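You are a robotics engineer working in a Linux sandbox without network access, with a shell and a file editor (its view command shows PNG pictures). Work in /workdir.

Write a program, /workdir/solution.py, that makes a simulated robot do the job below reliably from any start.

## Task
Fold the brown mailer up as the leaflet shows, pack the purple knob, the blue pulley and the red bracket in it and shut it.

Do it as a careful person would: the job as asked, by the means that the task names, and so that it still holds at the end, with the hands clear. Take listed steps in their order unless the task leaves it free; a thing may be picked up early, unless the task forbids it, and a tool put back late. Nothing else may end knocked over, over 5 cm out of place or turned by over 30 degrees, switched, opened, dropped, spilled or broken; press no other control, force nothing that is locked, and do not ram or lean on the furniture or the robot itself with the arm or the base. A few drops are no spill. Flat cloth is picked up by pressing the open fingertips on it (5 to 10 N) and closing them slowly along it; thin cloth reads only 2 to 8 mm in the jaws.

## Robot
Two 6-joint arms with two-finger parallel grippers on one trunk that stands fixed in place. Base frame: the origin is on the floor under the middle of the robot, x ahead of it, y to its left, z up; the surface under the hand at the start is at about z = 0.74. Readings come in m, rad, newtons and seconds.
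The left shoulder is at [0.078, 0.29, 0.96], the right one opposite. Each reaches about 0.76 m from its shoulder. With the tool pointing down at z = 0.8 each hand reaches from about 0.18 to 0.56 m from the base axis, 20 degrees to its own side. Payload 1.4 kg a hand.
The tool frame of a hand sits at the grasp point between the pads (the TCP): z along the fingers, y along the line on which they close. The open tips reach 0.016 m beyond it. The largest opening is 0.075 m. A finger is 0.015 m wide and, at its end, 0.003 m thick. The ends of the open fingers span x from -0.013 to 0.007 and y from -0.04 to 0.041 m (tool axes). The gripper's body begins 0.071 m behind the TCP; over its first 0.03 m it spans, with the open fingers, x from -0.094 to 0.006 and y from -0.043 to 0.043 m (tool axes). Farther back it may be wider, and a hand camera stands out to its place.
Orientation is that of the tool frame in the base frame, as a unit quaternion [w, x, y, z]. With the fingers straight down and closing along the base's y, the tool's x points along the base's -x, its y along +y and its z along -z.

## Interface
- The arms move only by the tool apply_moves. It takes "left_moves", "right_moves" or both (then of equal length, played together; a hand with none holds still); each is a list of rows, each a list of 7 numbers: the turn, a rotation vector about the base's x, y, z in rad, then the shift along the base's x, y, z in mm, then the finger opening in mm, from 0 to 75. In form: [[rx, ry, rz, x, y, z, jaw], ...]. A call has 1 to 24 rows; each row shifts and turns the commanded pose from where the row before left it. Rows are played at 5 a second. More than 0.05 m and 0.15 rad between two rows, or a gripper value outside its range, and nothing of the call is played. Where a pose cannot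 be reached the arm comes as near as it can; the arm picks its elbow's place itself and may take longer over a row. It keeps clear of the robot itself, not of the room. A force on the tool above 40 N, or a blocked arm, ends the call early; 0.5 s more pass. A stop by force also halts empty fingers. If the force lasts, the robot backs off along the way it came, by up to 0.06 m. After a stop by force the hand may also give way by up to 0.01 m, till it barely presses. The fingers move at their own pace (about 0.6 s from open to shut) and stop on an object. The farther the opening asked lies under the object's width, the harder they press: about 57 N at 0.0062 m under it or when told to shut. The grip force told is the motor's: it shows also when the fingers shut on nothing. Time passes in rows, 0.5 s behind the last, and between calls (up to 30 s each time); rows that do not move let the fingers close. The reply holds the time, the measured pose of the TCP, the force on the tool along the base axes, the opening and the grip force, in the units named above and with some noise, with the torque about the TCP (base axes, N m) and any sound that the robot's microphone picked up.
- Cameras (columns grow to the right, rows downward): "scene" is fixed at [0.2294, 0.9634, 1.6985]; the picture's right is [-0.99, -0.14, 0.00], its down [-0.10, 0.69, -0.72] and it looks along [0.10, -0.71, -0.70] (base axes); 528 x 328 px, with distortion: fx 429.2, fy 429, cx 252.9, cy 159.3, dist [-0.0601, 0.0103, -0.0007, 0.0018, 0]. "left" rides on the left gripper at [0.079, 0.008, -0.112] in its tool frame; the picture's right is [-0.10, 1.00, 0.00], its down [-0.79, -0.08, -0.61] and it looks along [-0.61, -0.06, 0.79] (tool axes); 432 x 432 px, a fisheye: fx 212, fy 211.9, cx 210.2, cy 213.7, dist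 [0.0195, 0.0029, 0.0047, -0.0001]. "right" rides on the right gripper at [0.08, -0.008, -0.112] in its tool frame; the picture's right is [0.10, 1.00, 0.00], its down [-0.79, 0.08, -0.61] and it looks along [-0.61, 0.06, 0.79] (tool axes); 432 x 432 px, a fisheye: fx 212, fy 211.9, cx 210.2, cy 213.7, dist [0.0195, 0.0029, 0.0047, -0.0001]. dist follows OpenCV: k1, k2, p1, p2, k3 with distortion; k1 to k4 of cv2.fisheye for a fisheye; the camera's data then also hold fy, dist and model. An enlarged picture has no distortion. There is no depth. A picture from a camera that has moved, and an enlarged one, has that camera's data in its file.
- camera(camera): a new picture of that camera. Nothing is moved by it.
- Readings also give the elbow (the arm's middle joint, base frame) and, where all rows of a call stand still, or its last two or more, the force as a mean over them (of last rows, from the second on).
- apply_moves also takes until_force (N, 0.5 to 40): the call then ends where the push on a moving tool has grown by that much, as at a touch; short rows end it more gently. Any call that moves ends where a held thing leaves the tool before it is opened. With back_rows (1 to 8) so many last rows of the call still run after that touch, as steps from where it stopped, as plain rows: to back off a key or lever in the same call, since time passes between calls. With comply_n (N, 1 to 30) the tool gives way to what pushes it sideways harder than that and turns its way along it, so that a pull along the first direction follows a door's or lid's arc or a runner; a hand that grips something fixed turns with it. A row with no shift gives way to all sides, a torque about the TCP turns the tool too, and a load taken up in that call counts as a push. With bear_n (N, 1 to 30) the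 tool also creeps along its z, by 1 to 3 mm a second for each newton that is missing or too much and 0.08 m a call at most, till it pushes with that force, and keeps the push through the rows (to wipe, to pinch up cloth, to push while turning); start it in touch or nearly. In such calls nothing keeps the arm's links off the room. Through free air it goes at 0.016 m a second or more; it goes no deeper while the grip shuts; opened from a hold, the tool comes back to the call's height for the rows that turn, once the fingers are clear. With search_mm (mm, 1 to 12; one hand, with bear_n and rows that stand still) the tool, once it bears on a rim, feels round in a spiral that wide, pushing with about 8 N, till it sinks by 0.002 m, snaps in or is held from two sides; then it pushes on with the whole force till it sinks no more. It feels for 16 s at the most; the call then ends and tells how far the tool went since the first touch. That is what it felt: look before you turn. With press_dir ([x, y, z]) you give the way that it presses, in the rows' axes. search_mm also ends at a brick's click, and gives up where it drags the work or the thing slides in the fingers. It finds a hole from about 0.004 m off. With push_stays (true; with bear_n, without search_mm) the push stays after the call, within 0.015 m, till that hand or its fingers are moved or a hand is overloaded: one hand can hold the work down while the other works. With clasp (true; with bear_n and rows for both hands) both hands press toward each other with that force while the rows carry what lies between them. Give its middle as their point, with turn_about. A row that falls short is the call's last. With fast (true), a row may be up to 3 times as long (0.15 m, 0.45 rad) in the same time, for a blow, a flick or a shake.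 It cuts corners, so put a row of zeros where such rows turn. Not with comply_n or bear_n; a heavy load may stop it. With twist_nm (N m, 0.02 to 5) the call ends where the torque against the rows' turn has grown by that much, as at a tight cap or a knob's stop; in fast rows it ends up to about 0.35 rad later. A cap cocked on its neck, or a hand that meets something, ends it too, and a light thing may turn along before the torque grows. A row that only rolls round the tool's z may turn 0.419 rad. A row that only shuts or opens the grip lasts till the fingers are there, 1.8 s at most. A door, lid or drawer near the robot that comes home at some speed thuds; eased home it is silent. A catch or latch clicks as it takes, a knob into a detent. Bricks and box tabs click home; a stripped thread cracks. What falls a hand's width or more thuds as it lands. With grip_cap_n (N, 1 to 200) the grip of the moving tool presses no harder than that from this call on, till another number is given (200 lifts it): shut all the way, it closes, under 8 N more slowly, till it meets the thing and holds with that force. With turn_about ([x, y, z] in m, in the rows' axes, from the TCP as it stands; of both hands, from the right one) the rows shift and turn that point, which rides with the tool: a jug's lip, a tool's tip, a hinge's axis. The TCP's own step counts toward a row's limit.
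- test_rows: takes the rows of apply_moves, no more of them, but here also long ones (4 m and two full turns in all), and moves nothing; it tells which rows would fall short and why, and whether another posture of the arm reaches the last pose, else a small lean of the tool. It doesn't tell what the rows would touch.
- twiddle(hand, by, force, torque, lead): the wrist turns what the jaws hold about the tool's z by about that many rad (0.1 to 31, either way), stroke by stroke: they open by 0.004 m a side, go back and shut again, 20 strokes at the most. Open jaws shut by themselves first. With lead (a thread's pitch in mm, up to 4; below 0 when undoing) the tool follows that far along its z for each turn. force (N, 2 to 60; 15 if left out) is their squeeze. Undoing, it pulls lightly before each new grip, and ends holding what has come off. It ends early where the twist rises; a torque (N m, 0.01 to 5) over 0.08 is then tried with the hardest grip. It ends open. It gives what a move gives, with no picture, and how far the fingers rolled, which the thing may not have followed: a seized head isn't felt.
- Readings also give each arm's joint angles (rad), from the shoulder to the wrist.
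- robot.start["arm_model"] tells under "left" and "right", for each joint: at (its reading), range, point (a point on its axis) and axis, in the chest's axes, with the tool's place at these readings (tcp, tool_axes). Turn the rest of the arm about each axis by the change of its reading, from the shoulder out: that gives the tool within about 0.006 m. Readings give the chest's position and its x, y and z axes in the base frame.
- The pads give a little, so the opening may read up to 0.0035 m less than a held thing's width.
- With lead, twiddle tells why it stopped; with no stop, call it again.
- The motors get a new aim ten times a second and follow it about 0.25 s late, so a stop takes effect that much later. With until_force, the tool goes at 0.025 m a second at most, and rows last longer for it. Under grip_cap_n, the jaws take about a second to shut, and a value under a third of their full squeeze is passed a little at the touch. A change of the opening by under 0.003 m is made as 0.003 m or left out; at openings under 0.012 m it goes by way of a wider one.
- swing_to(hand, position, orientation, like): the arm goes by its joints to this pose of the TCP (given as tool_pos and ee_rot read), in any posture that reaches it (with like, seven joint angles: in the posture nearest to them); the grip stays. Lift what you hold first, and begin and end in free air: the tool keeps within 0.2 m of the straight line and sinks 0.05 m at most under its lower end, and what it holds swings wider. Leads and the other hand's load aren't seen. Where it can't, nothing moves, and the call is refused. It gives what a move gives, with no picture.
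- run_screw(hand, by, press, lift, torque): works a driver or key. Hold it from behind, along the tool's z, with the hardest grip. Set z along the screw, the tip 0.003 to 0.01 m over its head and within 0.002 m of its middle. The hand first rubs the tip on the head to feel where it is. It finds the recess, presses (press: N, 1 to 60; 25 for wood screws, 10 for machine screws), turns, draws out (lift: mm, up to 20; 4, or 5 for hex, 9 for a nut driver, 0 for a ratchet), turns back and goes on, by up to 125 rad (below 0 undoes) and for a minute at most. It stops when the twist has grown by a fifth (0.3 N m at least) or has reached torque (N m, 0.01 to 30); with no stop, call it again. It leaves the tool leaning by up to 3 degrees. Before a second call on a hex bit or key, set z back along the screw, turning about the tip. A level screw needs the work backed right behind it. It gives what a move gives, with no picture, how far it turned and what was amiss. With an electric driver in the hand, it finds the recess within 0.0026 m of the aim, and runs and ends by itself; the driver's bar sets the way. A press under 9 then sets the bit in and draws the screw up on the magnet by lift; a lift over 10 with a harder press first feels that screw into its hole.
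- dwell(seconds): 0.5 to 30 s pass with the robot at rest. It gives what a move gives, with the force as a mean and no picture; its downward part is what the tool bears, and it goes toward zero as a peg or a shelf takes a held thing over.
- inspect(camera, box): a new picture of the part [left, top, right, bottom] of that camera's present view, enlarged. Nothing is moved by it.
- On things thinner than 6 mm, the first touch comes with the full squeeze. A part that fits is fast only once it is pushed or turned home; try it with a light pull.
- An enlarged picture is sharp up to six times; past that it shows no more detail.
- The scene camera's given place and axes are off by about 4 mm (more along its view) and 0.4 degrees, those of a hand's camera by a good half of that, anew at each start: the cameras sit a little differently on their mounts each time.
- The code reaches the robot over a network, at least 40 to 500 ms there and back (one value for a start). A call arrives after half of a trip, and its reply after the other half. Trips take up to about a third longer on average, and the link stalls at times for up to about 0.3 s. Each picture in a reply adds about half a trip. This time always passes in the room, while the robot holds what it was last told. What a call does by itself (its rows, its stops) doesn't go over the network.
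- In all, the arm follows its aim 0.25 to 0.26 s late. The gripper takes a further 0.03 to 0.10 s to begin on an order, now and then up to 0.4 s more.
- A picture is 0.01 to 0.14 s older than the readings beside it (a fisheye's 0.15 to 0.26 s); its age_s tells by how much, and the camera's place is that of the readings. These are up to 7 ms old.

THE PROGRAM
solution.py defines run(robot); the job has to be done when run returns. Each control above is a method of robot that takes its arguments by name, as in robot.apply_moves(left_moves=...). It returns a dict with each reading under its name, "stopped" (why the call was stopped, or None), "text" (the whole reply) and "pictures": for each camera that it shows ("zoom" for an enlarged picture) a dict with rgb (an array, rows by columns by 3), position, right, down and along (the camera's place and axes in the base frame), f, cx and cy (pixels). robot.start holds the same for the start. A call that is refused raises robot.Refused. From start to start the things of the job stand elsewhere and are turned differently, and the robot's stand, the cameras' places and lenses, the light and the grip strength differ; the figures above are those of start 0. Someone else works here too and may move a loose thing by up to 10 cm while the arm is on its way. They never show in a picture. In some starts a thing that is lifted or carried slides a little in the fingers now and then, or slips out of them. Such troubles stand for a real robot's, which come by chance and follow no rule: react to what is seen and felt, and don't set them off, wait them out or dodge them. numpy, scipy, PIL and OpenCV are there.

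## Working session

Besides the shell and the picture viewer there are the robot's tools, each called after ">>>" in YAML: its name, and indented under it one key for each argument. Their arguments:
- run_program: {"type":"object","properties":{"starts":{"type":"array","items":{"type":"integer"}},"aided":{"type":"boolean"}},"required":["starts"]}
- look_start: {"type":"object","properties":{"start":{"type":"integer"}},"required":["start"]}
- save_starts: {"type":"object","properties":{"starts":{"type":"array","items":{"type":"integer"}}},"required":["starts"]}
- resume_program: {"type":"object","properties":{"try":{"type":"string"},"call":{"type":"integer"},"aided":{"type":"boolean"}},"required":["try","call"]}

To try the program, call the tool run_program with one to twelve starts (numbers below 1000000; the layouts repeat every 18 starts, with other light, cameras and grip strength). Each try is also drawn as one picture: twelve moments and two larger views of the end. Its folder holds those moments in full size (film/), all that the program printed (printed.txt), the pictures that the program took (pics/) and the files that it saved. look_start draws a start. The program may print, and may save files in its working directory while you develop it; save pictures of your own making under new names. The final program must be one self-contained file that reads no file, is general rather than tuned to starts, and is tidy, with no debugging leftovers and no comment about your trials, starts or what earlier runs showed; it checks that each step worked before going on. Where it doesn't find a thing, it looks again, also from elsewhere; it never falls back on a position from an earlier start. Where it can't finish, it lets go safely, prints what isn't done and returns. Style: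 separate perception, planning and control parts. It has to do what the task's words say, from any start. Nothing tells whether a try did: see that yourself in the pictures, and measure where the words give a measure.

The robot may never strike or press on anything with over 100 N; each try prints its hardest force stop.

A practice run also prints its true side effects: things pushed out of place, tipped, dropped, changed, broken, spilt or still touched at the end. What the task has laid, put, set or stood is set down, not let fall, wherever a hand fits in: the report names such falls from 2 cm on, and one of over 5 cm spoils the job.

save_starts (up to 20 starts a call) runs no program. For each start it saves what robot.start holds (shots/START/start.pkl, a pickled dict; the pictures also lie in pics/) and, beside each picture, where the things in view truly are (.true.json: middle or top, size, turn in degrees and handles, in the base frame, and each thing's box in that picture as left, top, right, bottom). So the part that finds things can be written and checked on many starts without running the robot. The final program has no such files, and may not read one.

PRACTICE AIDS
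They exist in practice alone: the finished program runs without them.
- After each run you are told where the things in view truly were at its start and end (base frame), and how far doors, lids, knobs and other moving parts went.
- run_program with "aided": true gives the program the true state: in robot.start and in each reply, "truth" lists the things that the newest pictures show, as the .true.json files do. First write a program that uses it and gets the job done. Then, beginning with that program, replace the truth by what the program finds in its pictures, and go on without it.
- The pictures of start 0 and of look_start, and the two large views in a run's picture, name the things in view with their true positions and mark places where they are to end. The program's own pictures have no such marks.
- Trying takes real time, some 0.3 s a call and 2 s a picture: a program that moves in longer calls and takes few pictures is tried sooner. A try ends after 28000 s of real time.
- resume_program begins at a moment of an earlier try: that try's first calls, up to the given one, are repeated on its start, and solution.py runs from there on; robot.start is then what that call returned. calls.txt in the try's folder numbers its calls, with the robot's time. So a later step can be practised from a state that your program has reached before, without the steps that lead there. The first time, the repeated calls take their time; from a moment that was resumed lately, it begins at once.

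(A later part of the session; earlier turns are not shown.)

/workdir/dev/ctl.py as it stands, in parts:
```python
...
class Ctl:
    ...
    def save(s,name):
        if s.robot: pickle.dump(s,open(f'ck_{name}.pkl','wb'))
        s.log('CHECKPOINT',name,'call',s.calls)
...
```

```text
truly, at the end (base frame, m): brown mailer right wall top middle [0.344, -0.126, 0.8], turned to 80.5 degrees (shut 90.0, open 0.0); brown mailer left wall top middle [0.361, 0.063, 0.8], turned to 82.1 degrees (shut 90.0, open 0.0); brown mailer right lid wing middle [0.345, -0.118, 0.776], turned to 90.2 degrees (shut 90.0, open 0.0); brown mailer right outer wall middle [0.344, -0.13, 0.771], turned to 89.6 degrees (shut 90.0, open 0.0); brown mailer right inner wall middle [0.345, -0.123, 0.772], turned to 98.7 degrees (shut 90.0, open 0.0); brown mailer left lid wing middle [0.36, 0.054, 0.776], turned to 94.2 degrees (shut 90.0, open 0.0); brown mailer left outer wall middle [0.361, 0.067, 0.771], turned to 89.6 degrees (shut 90.0, open 0.0); brown mailer left inner wall middle [0.361, 0.059, 0.772], turned to 97.1 degrees (shut 90.0, open 0.0); brown mailer lid middle [0.353, -0.032, 0.797], turned to 91.1 degrees (shut 90.0, open 0.0); brown mailer front wall middle [0.291, -0.026, 0.77], turned to 89.4 degrees (shut 90.0, open 0.0); brown mailer tuck flap middle [0.294, -0.026, 0.769], turned to 88.5 degrees (shut 90.0, open 0.0); brown mailer back wall middle [0.413, -0.037, 0.771], turned to 91.1 degrees (shut 90.0, open 0.0); red hex driver middle [0.485, 0.334, 0.818], turned -90.0 degrees; crank middle [0.356, -0.41, 0.766], turned 90.0 degrees; spool pinion middle [0.426, -0.396, 0.774], turned -90.0 degrees; tool stand middle [0.453, 0.38, 0.763], turned -90.0 degrees
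truly, parts that move: brown mailer left back ear turns from 90 (shut) to 0 (open) degrees: 0 at the start, -28.5 to 148.8 on the way, 89.6 at the end; brown mailer left wall top turns from 90 (shut) to 0 (open) degrees: 0 at the start, 0 to 99.1 on the way, 82.1 at the end; brown mailer left outer wall turns from 90 (shut) to 0 (open) degrees: 0 at the start, 0 to 90.4 on the way, 89.6 at the end; brown mailer left inner wall turns from 90 (shut) to 0 (open) degrees: 0 at the start, 0 to 109.9 on the way, 97.1 at the end; brown mailer left lid wing turns from 90 (shut) to 0 (open) degrees: 0 at the start, -20.4 to 159.3 on the way, 94.2 at the end; brown mailer left front ear turns from 90 (shut) to 0 (open) degrees: -0 at the start, -0 to 161.2 on the way, 89.5 at the end; brown mailer back wall turns from 90 (shut) to 0 (open) degrees: -0 at the start, -0 to 148.2 on the way, 91.1 at the end; brown mailer lid turns from 90 (shut) to 0 (open) degrees: -0 at the start, -4.6 to 91.2 on the way, 91.1 at the end

start 15979: the program ran to its end; ended at 809 s after 466 calls; force stops 0; side effects: none; picture: runs/086_start15979/film.png
truly, at the start (base frame, m): brown mailer middle [0.369, -0.002, 0.741], turned -97.0 degrees; purple knob middle [0.638, 0.151, 0.75], turned -125.0 degrees; brown mailer inside top [0.373, -0.003, 0.743], turned -97.0 degrees; blue pulley middle [0.572, -0.274, 0.75], turned 41.0 degrees; red bracket middle [0.464, -0.272, 0.75], turned 70.0 degrees; bearing plate middle [0.37, -0.47, 0.744], turned -90.0 degrees; brown mailer front wall middle [0.28, 0.009, 0.741], turned to 0.0 degrees (shut 90.0, open 0.0); brown mailer left front ear middle [0.296, 0.13, 0.741], turned to -0.0 degrees (shut 90.0, open 0.0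); spacer tube middle [0.456, -0.502, 0.763], turned -90.0 degrees; brown mailer left outer wall middle [0.385, 0.124, 0.741], turned to 0.0 degrees (shut 90.0, open 0.0); spacer tube middle [0.456, -0.45, 0.763], turned -90.0 degrees; brown mailer left wall top middle [0.389, 0.157, 0.741], turned to 0.0 degrees (shut 90.0, open 0.0); brown mailer left inner wall middle [0.393, 0.188, 0.741], turned to 0.0 degrees (shut 90.0, open 0.0); gearbox base middle [0.485, -0.67, 0.778], turned -90.0 degrees; brown mailer right front ear middle [0.266, -0.113, 0.741], turned to -0.0 degrees (shut 90.0, open 0.0); double gear middle [0.526, -0.498, 0.774], turned -90.0 degrees
truly, at the end (base frame, m): brown mailer right wall top middle [0.36, -0.097, 0.8], turned to 80.4 degrees (shut 90.0, open 0.0); brown mailer left wall top middle [0.378, 0.093, 0.8], turned to 82.1 degrees (shut 90.0, open 0.0); brown mailer right lid wing middle [0.361, -0.089, 0.776], turned to 89.9 degrees (shut 90.0, open 0.0); brown mailer right outer wall middle [0.359, -0.1, 0.771], turned to 89.6 degrees (shut 90.0, open 0.0); brown mailer right inner wall middle [0.36, -0.093, 0.772], turned to 98.8 degrees (shut 90.0, open 0.0); brown mailer left lid wing middle [0.377, 0.082, 0.776], turned to 95.1 degrees (shut 90.0, open 0.0); brown mailer left outer wall middle [0.378, 0.096, 0.771], turned to 89.6 degrees (shut 90.0, open 0.0); brown mailer left inner wall middle [0.378, 0.089, 0.772], turned to 97.1 degrees (shut 90.0, open 0.0); brown mailer lid middle [0.37, -0.002, 0.797], turned to 91.5 degrees (shut 90.0, open 0.0); brown mailer front wall middle [0.307, 0.004, 0.77], turned to 89.4 degrees (shut 90.0, open 0.0); brown mailer tuck flap middle [0.31, 0.003, 0.769], turned to 88.1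 degrees (shut 90.0, open 0.0); brown mailer back wall middle [0.43, -0.008, 0.771], turned to 90.7 degrees (shut 90.0, open 0.0); crank middle [0.456, -0.36, 0.766], turned 90.0 degrees; spool pinion middle [0.526, -0.346, 0.774], turned -90.0 degrees; red hex driver middle [0.585, 0.384, 0.818], turned -90.0 degrees; crank gear middle [0.526, -0.416, 0.783], turned -90.0 degrees
truly, parts that move: brown mailer front wall turns from 90 (shut) to 0 (open) degrees: 0 at the start, 0 to 89.9 on the way, 89.4 at the end; brown mailer left front ear turns from 90 (shut) to 0 (open) degrees: -0 at the start, -0 to 172 on the way, 89.5 at the end; brown mailer left outer wall turns from 90 (shut) to 0 (open) degrees: 0 at the start, 0 to 90.4 on the way, 89.6 at the end; brown mailer left wall top turns from 90 (shut) to 0 (open) degrees: 0 at the start, 0 to 98.5 on the way, 82.1 at the end; brown mailer left inner wall turns from 90 (shut) to 0 (open) degrees: 0 at the start, 0 to 111.3 on the way, 97.1 at the end; brown mailer right front ear turns from 90 (shut) to 0 (open) degrees: -0 at the start, -0.1 to 161.3 on the way, 89.5 at the end; brown mailer right back ear turns from 90 (shut) to 0 (open) degrees: 0 at the start, -42.6 to 164 on the way, 89.6 at the end; brown mailer right wall top turns from 90 (shut) to 0 (open) degrees: 0 at the start, 0 to 98.2 on the way, 80.4 at the end

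start 908548: the program ran to its end; ended at 712 s after 487 calls; force stops 0; side effects: none; picture: runs/086_start908548/film.png
truly, at the start (base frame, m): brown mailer middle [0.286, 0.096, 0.741], turned -111.0 degrees; purple knob middle [0.506, 0.277, 0.75], turned 40.0 degrees; brown mailer inside top [0.289, 0.095, 0.743], turned -111.0 degrees; blue pulley middle [0.436, -0.224, 0.75], turned -147.0 degrees; red bracket middle [0.216, -0.187, 0.75], turned -112.0 degrees; brown mailer right back ear middle [0.326, -0.049, 0.741], turned to 0.0 degrees (shut 90.0, open 0.0); brown mailer right inner wall middle [0.218, -0.083, 0.741], turned to 0.0 degrees (shut 90.0, open 0.0); brown mailer right wall top middle [0.229, -0.053, 0.741], turned to 0.0 degrees (shut 90.0, open 0.0); brown mailer left outer wall middle [0.331, 0.216, 0.741], turned to 0.0 degrees (shut 90.0, open 0.0); brown mailer left front ear middle [0.245, 0.242, 0.741], turned to -0.0 degrees (shut 90.0, open 0.0); brown mailer right lid wing middle [0.417, -0.069, 0.741], turned to 0.0 degrees (shut 90.0, open 0.0); brown mailer right outer wall middle [0.241, -0.023, 0.741], turned to 0.0 degrees (shut 90.0, open 0.0); brown mailer front wall middle [0.201, 0.128, 0.741], turned to 0.0 degrees (shut 90.0, open 0.0); brown mailer left wall top middle [0.342, 0.246, 0.741], turned to 0.0 degrees (shut 90.0, open 0.0); brown mailer left inner wall middle [0.353, 0.276, 0.741], turned to 0.0 degrees (shut 90.0, open 0.0); crank middle [0.356, -0.31, 0.766], turned 90.0 degrees
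truly, at the end (base frame, m): brown mailer left wall top middle [0.384, 0.141, 0.8], turned to 81.4 degrees (shut 90.0, open 0.0); brown mailer right wall top middle [0.367, -0.048, 0.8], turned to 80.6 degrees (shut 90.0, open 0.0); brown mailer right lid wing middle [0.368, -0.04, 0.776], turned to 90.4 degrees (shut 90.0, open 0.0); brown mailer left lid wing middle [0.383, 0.132, 0.776], turned to 93.7 degrees (shut 90.0, open 0.0); brown mailer left outer wall middle [0.385, 0.145, 0.771], turned to 89.6 degrees (shut 90.0, open 0.0); brown mailer left inner wall middle [0.384, 0.138, 0.772], turned to 97.8 degrees (shut 90.0, open 0.0); brown mailer right inner wall middle [0.368, -0.045, 0.772], turned to 98.6 degrees (shut 90.0, open 0.0); brown mailer right outer wall middle [0.367, -0.052, 0.771], turned to 89.6 degrees (shut 90.0, open 0.0); brown mailer lid middle [0.376, 0.046, 0.797], turned to 91.0 degrees (shut 90.0, open 0.0); brown mailer front wall middle [0.314, 0.052, 0.77], turned to 89.3 degrees (shut 90.0, open 0.0); brown mailer tuck flap middle [0.317, 0.052, 0.769], turned to 88.6 degrees (shut 90.0, open 0.0); brown mailer back wall middle [0.437, 0.041, 0.771], turned to 91.2 degrees (shut 90.0, open 0.0); red hex driver middle [0.485, 0.434, 0.818], turned -90.0 degrees; crank middle [0.356, -0.31, 0.766], turned 90.0 degrees; spool pinion middle [0.426, -0.296, 0.774], turned -90.0 degrees; crank gear middle [0.426, -0.366, 0.783], turned -90.0 degrees
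truly, parts that move: brown mailer right back ear turns from 90 (shut) to 0 (open) degrees: 0 at the start, -45.7 to 168.1 on the way, 89.6 at the end; brown mailer right inner wall turns from 90 (shut) to 0 (open) degrees: 0 at the start, 0 to 110.7 on the way, 98.6 at the end; brown mailer right wall top turns from 90 (shut) to 0 (open) degrees: 0 at the start, 0 to 99 on the way, 80.6 at the end; brown mailer left outer wall turns from 90 (shut) to 0 (open) degrees: 0 at the start, 0 to 90.4 on the way, 89.6 at the end; brown mailer left front ear turns from 90 (shut) to 0 (open) degrees: -0 at the start, -0 to 169.7 on the way, 89.5 at the end; brown mailer right lid wing turns from 90 (shut) to 0 (open) degrees: 0 at the start, 0 to 153.5 on the way, 90.4 at the end; brown mailer right outer wall turns from 90 (shut) to 0 (open) degrees: 0 at the start, 0 to 90.4 on the way, 89.6 at the end; brown mailer front wall turns from 90 (shut) to 0 (open) degrees: 0 at the start, 0 to 89.8 on the way, 89.3 at the end

start 84003: the program ran to its end; ended at 986 s after 567 calls; force stops 0; side effects: none; picture: runs/086_start84003/film.png
truly, at the start (base frame, m): brown mailer middle [0.252, 0.252, 0.741], turned -72.0 degrees; purple knob middle [0.203, 0.532, 0.75], turned 65.0 degrees; brown mailer inside top [0.256, 0.253, 0.743], turned -72.0 degrees; blue pulley middle [0.42, 0.09, 0.75], turned 65.0 degrees; red bracket middle [0.35, -0.079, 0.75], turned 15.0 degrees; brown mailer right inner wall middle [0.31, 0.069, 0.741], turned to 0.0 degrees (shut 90.0, open 0.0); brown mailer right wall top middle [0.301, 0.1, 0.741], turned to 0.0 degrees (shut 90.0, open 0.0); brown mailer left outer wall middle [0.213, 0.373, 0.741], turned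 to 0.0 degrees (shut 90.0, open 0.0); brown mailer left back ear middle [0.3, 0.396, 0.741], turned to 0.0 degrees (shut 90.0, open 0.0); brown mailer left wall top middle [0.203, 0.404, 0.741], turned to 0.0 degrees (shut 90.0, open 0.0); brown mailer right front ear middle [0.204, 0.108, 0.741], turned to -0.0 degrees (shut 90.0, open 0.0); brown mailer right outer wall middle [0.291, 0.13, 0.741], turned to 0.0 degrees (shut 90.0, open 0.0); brown mailer left inner wall middle [0.194, 0.435, 0.741], turned to 0.0 degrees (shut 90.0, open 0.0); brown mailer back wall middle [0.338, 0.279, 0.741], turned to -0.0 degrees (shut 90.0, open 0.0); brown mailer left front ear middle [0.13, 0.341, 0.741], turned to -0.0 degrees (shut 90.0, open 0.0); brown mailer left lid wing middle [0.391, 0.41, 0.741], turned to 0.0 degrees (shut 90.0, open 0.0)
truly, at the end (base frame, m): brown mailer left wall top middle [0.358, 0.134, 0.8], turned to 80.6 degrees (shut 90.0, open 0.0); brown mailer right wall top middle [0.367, -0.056, 0.8], turned to 81.3 degrees (shut 90.0, open 0.0); brown mailer left lid wing middle [0.358, 0.126, 0.776], turned to 91.9 degrees (shut 90.0, open 0.0); brown mailer left inner wall middle [0.358, 0.131, 0.772], turned to 98.6 degrees (shut 90.0, open 0.0); brown mailer left outer wall middle [0.358, 0.138, 0.771], turned to 89.6 degrees (shut 90.0, open 0.0); brown mailer right lid wing middle [0.366, -0.046, 0.776], turned to 94.4 degrees (shut 90.0, open 0.0); brown mailer right outer wall middle [0.367, -0.059, 0.771], turned to 89.6 degrees (shut 90.0, open 0.0); brown mailer right inner wall middle [0.367, -0.052, 0.772], turned to 97.9 degrees (shut 90.0, open 0.0); brown mailer lid middle [0.363, 0.039, 0.797], turned to 90.9 degrees (shut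 90.0, open 0.0); brown mailer front wall middle [0.3, 0.036, 0.77], turned to 89.2 degrees (shut 90.0, open 0.0); brown mailer tuck flap middle [0.303, 0.036, 0.769], turned to 88.6 degrees (shut 90.0, open 0.0); brown mailer back wall middle [0.423, 0.042, 0.771], turned to 91.2 degrees (shut 90.0, open 0.0); crank middle [0.506, -0.003, 0.766], turned 135.0 degrees; bearing plate middle [0.523, -0.141, 0.744], turned -45.0 degrees; spacer tube middle [0.57, -0.066, 0.763], turned -45.0 degrees; spool pinion middle [0.546, 0.057, 0.774], turned -45.0 degrees
truly, parts that move: brown mailer right inner wall turns from 90 (shut) to 0 (open) degrees: 0 at the start, 0 to 111.4 on the way, 97.9 at the end; brown mailer right wall top turns from 90 (shut) to 0 (open) degrees: 0 at the start, 0 to 98.9 on the way, 81.3 at the end; brown mailer left outer wall turns from 90 (shut) to 0 (open) degrees: 0 at the start, 0 to 90.3 on the way, 89.6 at the end; brown mailer left back ear turns from 90 (shut) to 0 (open) degrees: 0 at the start, -38 to 168.7 on the way, 89.6 at the end; brown mailer left wall top turns from 90 (shut) to 0 (open) degrees: 0 at the start, 0 to 98.2 on the way, 80.6 at the end; brown mailer right front ear turns from 90 (shut) to 0 (open) degrees: -0 at the start, -0 to 160.3 on the way, 89.5 at the end; brown mailer right outer wall turns from 90 (shut) to 0 (open) degrees: 0 at the start, 0 to 90.4 on the way, 89.6 at the end; brown mailer left inner wall turns from 90 (shut) to 0 (open) degrees: 0 at the start, 0 to 111.1 on the way, 98.6 at the end
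While folding the back wall: the right hand missed the wing: it closed to 0.0 mm
While folding the second side: stopped in row 10 (left hand): the arm was blocked; the commanded pose is now the measured one

start 836652: the program ran to its end; ended at 749 s after 471 calls; force stops 0; side effects: none; picture: runs/086_start836652/film.png
truly, at the start (base frame, m): brown mailer middle [0.355, -0.009, 0.741], turned -53.0 degrees; purple knob middle [0.619, 0.214, 0.75], turned -129.0 degrees; brown mailer inside top [0.358, -0.007, 0.743], turned -53.0 degrees; blue pulley middle [0.28, -0.224, 0.75], turned 66.0 degrees; red bracket middle [0.534, -0.237, 0.75], turned -96.0 degrees; brown mailer right front ear middle [0.356, -0.16, 0.741], turned to -0.0 degrees (shut 90.0, open 0.0); brown mailer right outer wall middle [0.431, -0.111, 0.741], turned to 0.0 degrees (shut 90.0, open 0.0); brown mailer right wall top middle [0.45, -0.137, 0.741], turned to 0.0 degrees (shut 90.0, open 0.0); brown mailer right inner wall middle [0.469, -0.163, 0.741], turned to 0.0 degrees (shut 90.0, open 0.0); brown mailer left outer wall middle [0.279, 0.093, 0.741], turned to 0.0 degrees (shut 90.0, open 0.0); brown mailer left wall top middle [0.26, 0.119, 0.741], turned to 0.0 degrees (shut 90.0, open 0.0); brown mailer left front ear middle [0.21, 0.036, 0.741], turned to -0.0 degrees (shut 90.0, open 0.0); brown mailer front wall middle [0.283, -0.063, 0.741], turned to 0.0 degrees (shut 90.0, open 0.0); brown mailer left inner wall middle [0.241, 0.145, 0.741], turned to 0.0 degrees (shut 90.0, open 0.0); brown mailer left back ear middle [0.354, 0.142, 0.741], turned to 0.0 degrees (shut 90.0, open 0.0); spool pinion middle [0.426, -0.346, 0.774], turned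 -90.0 degrees
truly, at the end (base frame, m): brown mailer left wall top middle [0.36, 0.077, 0.8], turned to 80.5 degrees (shut 90.0, open 0.0); brown mailer right wall top middle [0.376, -0.113, 0.8], turned to 83.3 degrees (shut 90.0, open 0.0); brown mailer left lid wing middle [0.36, 0.069, 0.776], turned to 90.7 degrees (shut 90.0, open 0.0); brown mailer left inner wall middle [0.36, 0.073, 0.772], turned to 98.7 degrees (shut 90.0, open 0.0); brown mailer left outer wall middle [0.36, 0.081, 0.771], turned to 89.6 degrees (shut 90.0, open 0.0); brown mailer right lid wing middle [0.375, -0.103, 0.776], turned to 93.9 degrees (shut 90.0, open 0.0); brown mailer right outer wall middle [0.376, -0.116, 0.771], turned to 89.6 degrees (shut 90.0, open 0.0); brown mailer right inner wall middle [0.376, -0.109, 0.772], turned to 95.9 degrees (shut 90.0, open 0.0); brown mailer lid middle [0.368, -0.018, 0.797], turned to 91.0 degrees (shut 90.0, open 0.0); brown mailer front wall middle [0.306, -0.023, 0.77], turned to 89.3 degrees (shut 90.0, open 0.0); brown mailer tuck flap middle [0.309, -0.023, 0.769], turned to 88.6 degrees (shut 90.0, open 0.0); brown mailer back wall middle [0.429, -0.013, 0.771], turned to 91.2 degrees (shut 90.0, open 0.0); crank middle [0.356, -0.36, 0.766], turned 90.0 degrees; spool pinion middle [0.426, -0.346, 0.774], turned -90.0 degrees; crank gear middle [0.426, -0.416, 0.783], turned -90.0 degrees; red hex driver middle [0.485, 0.384, 0.818], turned -90.0 degrees
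truly, parts that move: brown mailer right front ear turns from 90 (shut) to 0 (open) degrees: -0 at the start, -0 to 167.5 on the way, 89.6 at the end; brown mailer right outer wall turns from 90 (shut) to 0 (open) degrees: 0 at the start, 0 to 90.4 on the way, 89.6 at the end; brown mailer right wall top turns from 90 (shut) to 0 (open) degrees: 0 at the start, -0.1 to 98.5 on the way, 83.3 at the end; brown mailer right inner wall turns from 90 (shut) to 0 (open) degrees: 0 at the start, 0 to 109.1 on the way, 95.9 at the end; brown mailer left outer wall turns from 90 (shut) to 0 (open) degrees: 0 at the start, 0 to 90.5 on the way, 89.6 at the end; brown mailer left wall top turns from 90 (shut) to 0 (open) degrees: 0 at the start, 0 to 98.3 on the way, 80.5 at the end; brown mailer left front ear turns from 90 (shut) to 0 (open) degrees: -0 at the start, -0 to 168.8 on the way, 89.5 at the end; brown mailer front wall turns from 90 (shut) to 0 (open) degrees: 0 at the start, 0 to 89.9 on the way, 89.3 at the end

start 594252: the program ran to its end; ended at 678 s after 485 calls; force stops 0; side effects: none; picture: runs/086_start594252/film.png
truly, at the start (base frame, m): brown mailer middle [0.273, 0.05, 0.741], turned -111.0 degrees; purple knob middle [0.479, 0.291, 0.75], turned 9.0 degrees; brown mailer inside top [0.277, 0.049, 0.743], turned -111.0 degrees; blue pulley middle [0.318, -0.201, 0.75], turned -165.0 degrees; red bracket middle [0.453, -0.226, 0.75], turned -50.0 degrees; brown mailer left outer wall middle [0.32, 0.169, 0.741], turned to 0.0 degrees (shut 90.0, open 0.0); brown mailer left wall top middle [0.332, 0.199, 0.741], turned to 0.0 degrees (shut 90.0, open 0.0); brown mailer left front ear middle [0.235, 0.197, 0.741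], turned to -0.0 degrees (shut 90.0, open 0.0); brown mailer left inner wall middle [0.343, 0.229, 0.741], turned to 0.0 degrees (shut 90.0, open 0.0); brown mailer left back ear middle [0.401, 0.132, 0.741], turned to 0.0 degrees (shut 90.0, open 0.0); brown mailer right outer wall middle [0.227, -0.068, 0.741], turned to 0.0 degrees (shut 90.0, open 0.0); brown mailer right wall top middle [0.215, -0.098, 0.741], turned to 0.0 degrees (shut 90.0, open 0.0); brown mailer right back ear middle [0.312, -0.096, 0.741], turned to 0.0 degrees (shut 90.0, open 0.0); brown mailer right inner wall middle [0.203, -0.128, 0.741], turned to 0.0 degrees (shut 90.0, open 0.0); brown mailer front wall middle [0.189, 0.083, 0.741], turned to 0.0 degrees (shut 90.0, open 0.0); brown mailer back wall middle [0.358, 0.017, 0.741], turned to -0.0 degrees (shut 90.0, open 0.0)
truly, at the end (base frame, m): brown mailer right wall top middle [0.361, -0.051, 0.8], turned to 80.5 degrees (shut 90.0, open 0.0); brown mailer left wall top middle [0.378, 0.138, 0.8], turned to 81.9 degrees (shut 90.0, open 0.0); brown mailer right lid wing middle [0.361, -0.043, 0.776], turned to 89.7 degrees (shut 90.0, open 0.0); brown mailer left lid wing middle [0.377, 0.128, 0.776], turned to 94.1 degrees (shut 90.0, open 0.0); brown mailer right inner wall middle [0.361, -0.048, 0.772], turned to 98.7 degrees (shut 90.0, open 0.0); brown mailer right outer wall middle [0.36, -0.055, 0.771], turned to 89.6 degrees (shut 90.0, open 0.0); brown mailer left outer wall middle [0.378, 0.141, 0.771], turned to 89.6 degrees (shut 90.0, open 0.0); brown mailer left inner wall middle [0.378, 0.134, 0.772], turned to 97.3 degrees (shut 90.0, open 0.0); brown mailer lid middle [0.37, 0.043, 0.797], turned to 90.9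 degrees (shut 90.0, open 0.0); brown mailer front wall middle [0.308, 0.049, 0.77], turned to 89.1 degrees (shut 90.0, open 0.0); brown mailer tuck flap middle [0.311, 0.049, 0.769], turned to 88.7 degrees (shut 90.0, open 0.0); brown mailer back wall middle [0.43, 0.038, 0.771], turned to 91.3 degrees (shut 90.0, open 0.0); crank middle [0.356, -0.31, 0.766], turned 90.0 degrees; red hex driver middle [0.485, 0.434, 0.818], turned -90.0 degrees; spool pinion middle [0.426, -0.296, 0.774], turned -90.0 degrees; crank gear middle [0.426, -0.366, 0.783], turned -90.0 degrees
truly, parts that move: brown mailer left outer wall turns from 90 (shut) to 0 (open) degrees: 0 at the start, 0 to 90.4 on the way, 89.6 at the end; brown mailer left wall top turns from 90 (shut) to 0 (open) degrees: 0 at the start, 0 to 98.7 on the way, 81.9 at the end; brown mailer left front ear turns from 90 (shut) to 0 (open) degrees: -0 at the start, -0 to 167.6 on the way, 89.5 at the end; brown mailer left inner wall turns from 90 (shut) to 0 (open) degrees: 0 at the start, 0 to 108.8 on the way, 97.3 at the end; brown mailer left back ear turns from 90 (shut) to 0 (open) degrees: 0 at the start, -30.3 to 154.5 on the way, 89.6 at the end; brown mailer right outer wall turns from 90 (shut) to 0 (open) degrees: 0 at the start, 0 to 90.5 on the way, 89.6 at the end; brown mailer right wall top turns from 90 (shut) to 0 (open) degrees: 0 at the start, 0 to 98.3 on the way, 80.5 at the end; brown mailer right back ear turns from 90 (shut) to 0 (open) degrees: 0 at the start, -30.3 to 160.3 on the way, 89.6 at the end

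start 875238: the program ran to its end; ended at 868 s after 501 calls; force stops 0; side effects: none; picture: runs/086_start875238/film.png
truly, at the start (base frame, m): brown mailer middle [0.303, 0.069, 0.741], turned -89.0 degrees; purple knob middle [0.469, 0.276, 0.75], turned -79.0 degrees; brown mailer inside top [0.307, 0.069, 0.743], turned -89.0 degrees; blue pulley middle [0.396, -0.212, 0.75], turned -71.0 degrees; red bracket middle [0.497, -0.188, 0.75], turned -152.0 degrees; brown mailer right inner wall middle [0.304, -0.123, 0.741], turned to 0.0 degrees (shut 90.0, open 0.0); brown mailer right wall top middle [0.304, -0.091, 0.741], turned to 0.0 degrees (shut 90.0, open 0.0); brown mailer right outer wall middle [0.304, -0.059, 0.741], turned to 0.0 degrees (shut 90.0, open 0.0); brown mailer right back ear middle [0.393, -0.053, 0.741], turned to 0.0 degrees (shut 90.0, open 0.0); brown mailer right front ear middle [0.215, -0.054, 0.741], turned to -0.0 degrees (shut 90.0, open 0.0); brown mailer left outer wall middle [0.302, 0.196, 0.741], turned to 0.0 degrees (shut 90.0, open 0.0); brown mailer left wall top middle [0.301, 0.229, 0.741], turned to 0.0 degrees (shut 90.0, open 0.0); brown mailer left front ear middle [0.212, 0.19, 0.741], turned to -0.0 degrees (shut 90.0, open 0.0); brown mailer left back ear middle [0.391, 0.192, 0.741], turned to 0.0 degrees (shut 90.0, open 0.0); brown mailer left inner wall middle [0.301, 0.261, 0.741], turned to 0.0 degrees (shut 90.0, open 0.0); brown mailer front wall middle [0.212, 0.068, 0.741], turned to 0.0 degrees (shut 90.0, open 0.0)
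truly, at the end (base frame, m): brown mailer left wall top middle [0.348, 0.132, 0.8], turned to 80.6 degrees (shut 90.0, open 0.0); brown mailer right wall top middle [0.356, -0.058, 0.8], turned to 82.5 degrees (shut 90.0, open 0.0); brown mailer left lid wing middle [0.348, 0.124, 0.776], turned to 90.4 degrees (shut 90.0, open 0.0); brown mailer left inner wall middle [0.348, 0.129, 0.772], turned to 98.6 degrees (shut 90.0, open 0.0); brown mailer left outer wall middle [0.348, 0.136, 0.771], turned to 89.6 degrees (shut 90.0, open 0.0); brown mailer right lid wing middle [0.356, -0.048, 0.776], turned to 93.4 degrees (shut 90.0, open 0.0); brown mailer right outer wall middle [0.356, -0.061, 0.771], turned to 89.6 degrees (shut 90.0, open 0.0); brown mailer right inner wall middle [0.356, -0.054, 0.772], turned to 96.7 degrees (shut 90.0, open 0.0); brown mailer lid middle [0.352, 0.037, 0.797], turned to 91.3 degrees (shut 90.0, open 0.0); brown mailer front wall middle [0.29, 0.035, 0.77], turned to 89.4 degrees (shut 90.0, open 0.0); brown mailer tuck flap middle [0.293, 0.035, 0.769], turned to 88.2 degrees (shut 90.0, open 0.0); brown mailer back wall middle [0.413, 0.04, 0.771], turned to 90.9 degrees (shut 90.0, open 0.0); crank middle [0.406, -0.31, 0.766], turned 90.0 degrees; spool pinion middle [0.476, -0.296, 0.774], turned -90.0 degrees; crank gear middle [0.476, -0.366, 0.783], turned -90.0 degrees; red hex driver middle [0.535, 0.434, 0.818], turned -90.0 degrees
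truly, parts that move: brown mailer right inner wall turns from 90 (shut) to 0 (open) degrees: 0 at the start, 0 to 107.7 on the way, 96.7 at the end; brown mailer right wall top turns from 90 (shut) to 0 (open) degrees: 0 at the start, 0 to 98.8 on the way, 82.5 at the end; brown mailer right outer wall turns from 90 (shut) to 0 (open) degrees: 0 at the start, 0 to 90.4 on the way, 89.6 at the end; brown mailer right back ear turns from 90 (shut) to 0 (open) degrees: 0 at the start, -44.4 to 153.5 on the way, 89.6 at the end; brown mailer right front ear turns from 90 (shut) to 0 (open) degrees: -0 at the start, -0 to 162.7 on the way, 89.5 at the end; brown mailer left outer wall turns from 90 (shut) to 0 (open) degrees: 0 at the start, 0 to 90.5 on the way, 89.6 at the end; brown mailer left wall top turns from 90 (shut) to 0 (open) degrees: 0 at the start, 0 to 98.1 on the way, 80.6 at the end; brown mailer left front ear turns from 90 (shut) to 0 (open) degrees: -0 at the start, -0 to 163.2 on the way, 89.5 at the end
```

```bash
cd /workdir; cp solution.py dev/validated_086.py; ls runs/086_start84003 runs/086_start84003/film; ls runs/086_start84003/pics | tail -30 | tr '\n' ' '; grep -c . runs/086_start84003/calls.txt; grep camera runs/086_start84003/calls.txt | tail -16
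```

```text
runs/086_start84003:
calls.txt
film
film.png
pics
printed.txt
solution.py

runs/086_start84003/film:
00_0s.png
01_27s.png
02_63s.png
03_102s.png
04_156s.png
05_224s.png
06_318s.png
07_454s.png
08_631s.png
09_739s.png
10_874s.png
11_986s.png
505_right.json 505_right.png 512_left.json 512_left.png 524_left.json 524_left.png 539_left.json 539_left.png 542_left.json 542_left.png 551_left.json 551_left.png 552_right.json 552_right.png 571_right.json 571_right.png 574_right.json 574_right.png 591_right.json 591_right.png 594_right.json 594_right.png 601_left.json 601_left.png 602_right.json 602_right.png 621_left.json 621_left.png 622_right.json 622_right.png 567
454 758.1 s camera
455 758.6 s camera
462 771.8 s camera
473 795.4 s camera
487 826.1 s camera
490 830.7 s camera
499 846.1 s camera
500 846.6 s camera
518 884.8 s camera
521 889.6 s camera
537 924.0 s camera
540 928.6 s camera
547 938.6 s camera
548 939.1 s camera
566 984.7 s camera
567 985.2 s camera
```

```bash
cd /workdir && cmp solution.py dev/validated_086.py && echo same && wc -l solution.py && ls runs | tail -14 && ls runs/086_start84003 && ls runs/086_start84003/pics | tail -12
```

```text
same
2471 solution.py
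085_start918809
085_start969251
086_start15979
086_start376317
086_start38401
086_start594252
086_start657926
086_start836652
086_start84003
086_start875238
086_start878465
086_start908548
086_start919354
086_start935516
calls.txt
film
film.png
pics
printed.txt
solution.py
591_right.json
591_right.png
594_right.json
594_right.png
601_left.json
601_left.png
602_right.json
602_right.png
621_left.json
621_left.png
622_right.json
622_right.png
```

```bash
cd /workdir && cat > dev/sheet86.py <<'E'
import sys,glob,os
from PIL import Image, ImageDraw
run=sys.argv[1]
ds=sorted(glob.glob(f'runs/{run}_start*'))
W=300
sheet=Image.new('RGB',(W*6,W*((len(ds)*2+5)//6)))
k=0
for d in ds:
    ps=sorted(glob.glob(d+'/pics/*_left.png')+glob.glob(d+'/pics/*_right.png'))
    for p in ps[-4:-2]:
        im=Image.open(p).resize((W,W))
        ImageDraw.Draw(im).text((3,3),os.path.basename(d)[9:]+' '+os.path.basename(p),fill=(255,255,0))
        sheet.paste(im,((k%6)*W,(k//6)*W)); k+=1
sheet.save('view/a.png')
E
python3 dev/sheet86.py 086; cat runs/086_start84003/printed.txt | head -50
```

```text
While folding the back wall: the right hand missed the wing: it closed to 0.0 mm
While folding the second side: stopped in row 10 (left hand): the arm was blocked; the commanded pose is now the measured one
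```

View /workdir/view/a.png

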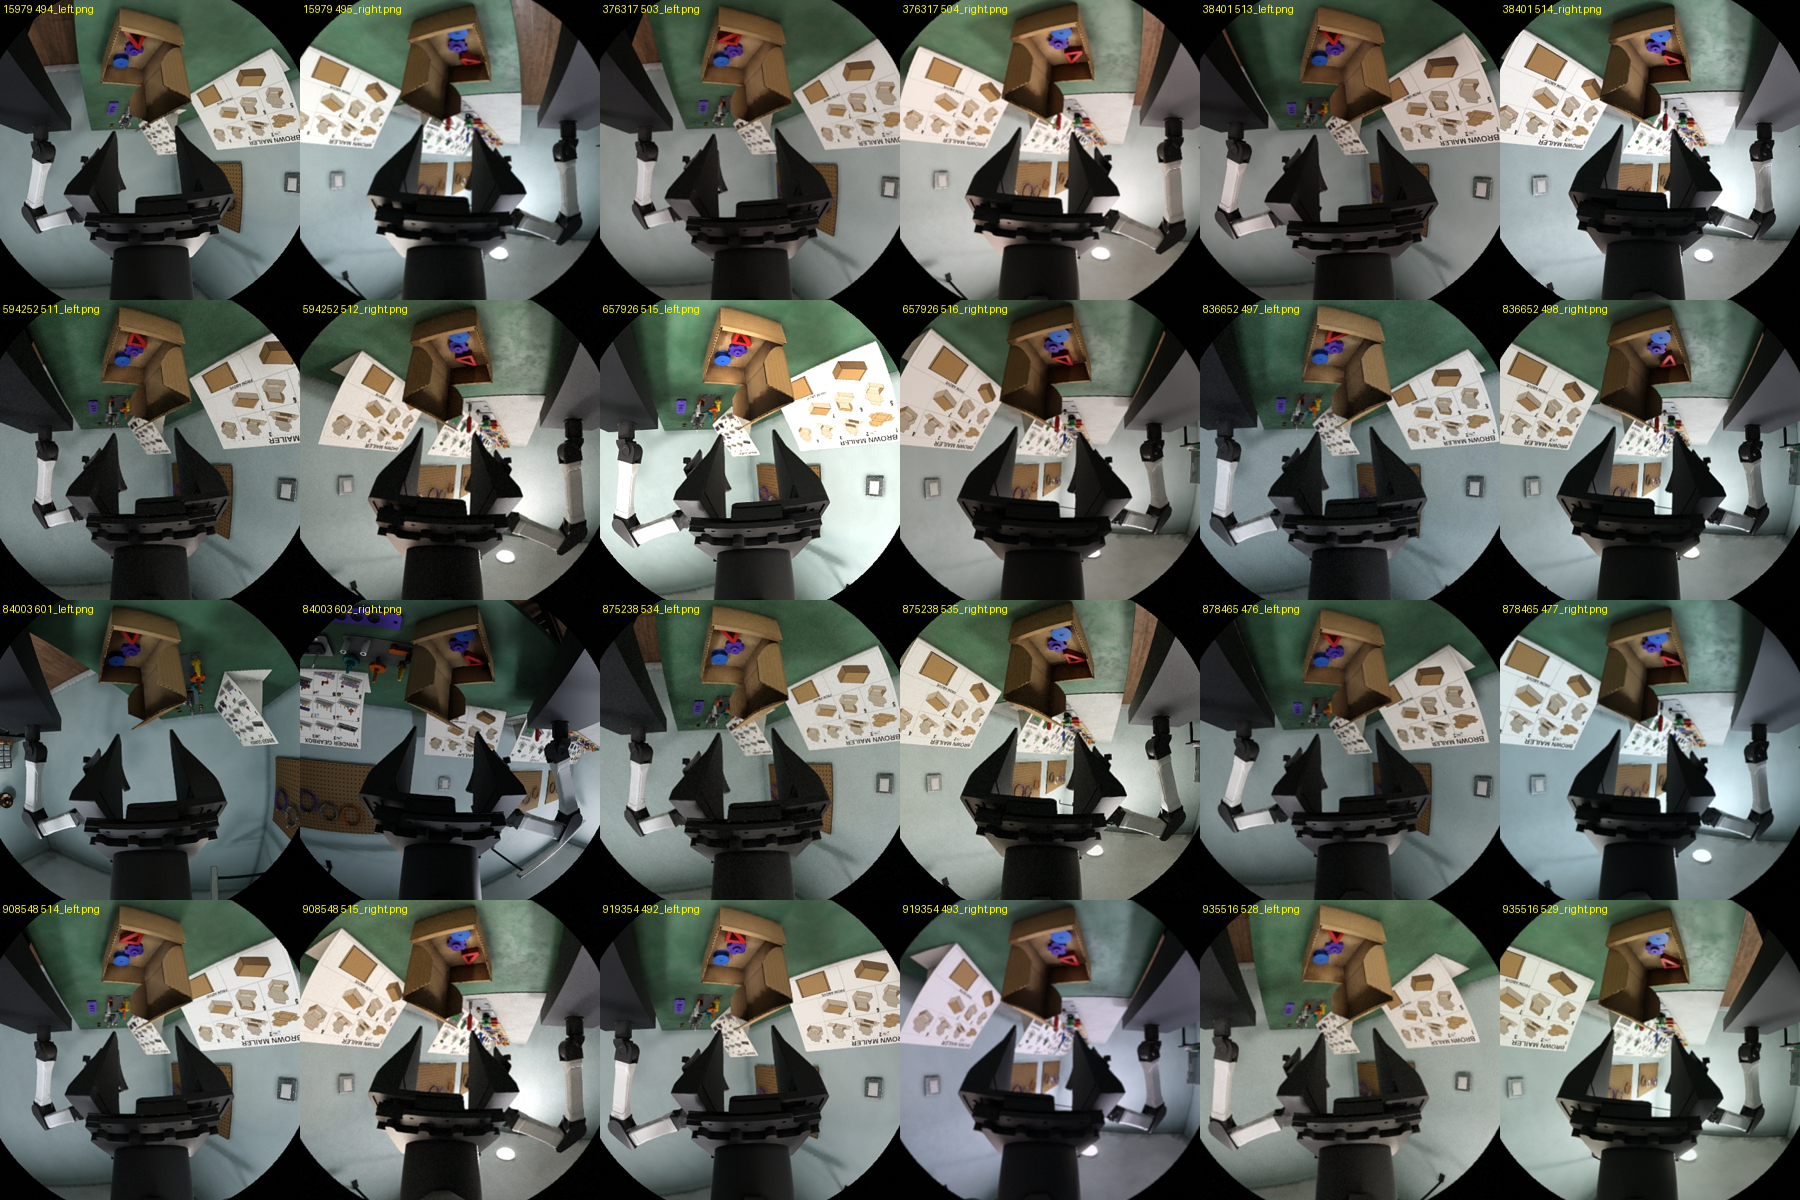

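```bash
cd /workdir && cat > dev/sheet86b.py <<'E'
import sys,glob,os
from PIL import Image, ImageDraw
run=sys.argv[1]
ds=sorted(glob.glob(f'runs/{run}_start*'))
W=300
sheet=Image.new('RGB',(W*6,W*((len(ds)*2+5)//6)))
k=0
for d in ds:
    ps=sorted(glob.glob(d+'/pics/*_left.png')+glob.glob(d+'/pics/*_right.png'))
    for p in ps[-2:]:
        im=Image.open(p).crop((100,0,340,240)).resize((W,W),Image.LANCZOS)
        ImageDraw.Draw(im).text((3,3),os.path.basename(d)[9:]+' '+os.path.basename(p),fill=(255,255,0))
        sheet.paste(im,((k%6)*W,(k//6)*W)); k+=1
sheet.save('view/b.png')
E
python3 dev/sheet86b.py 086
```

```text
(no output)
```

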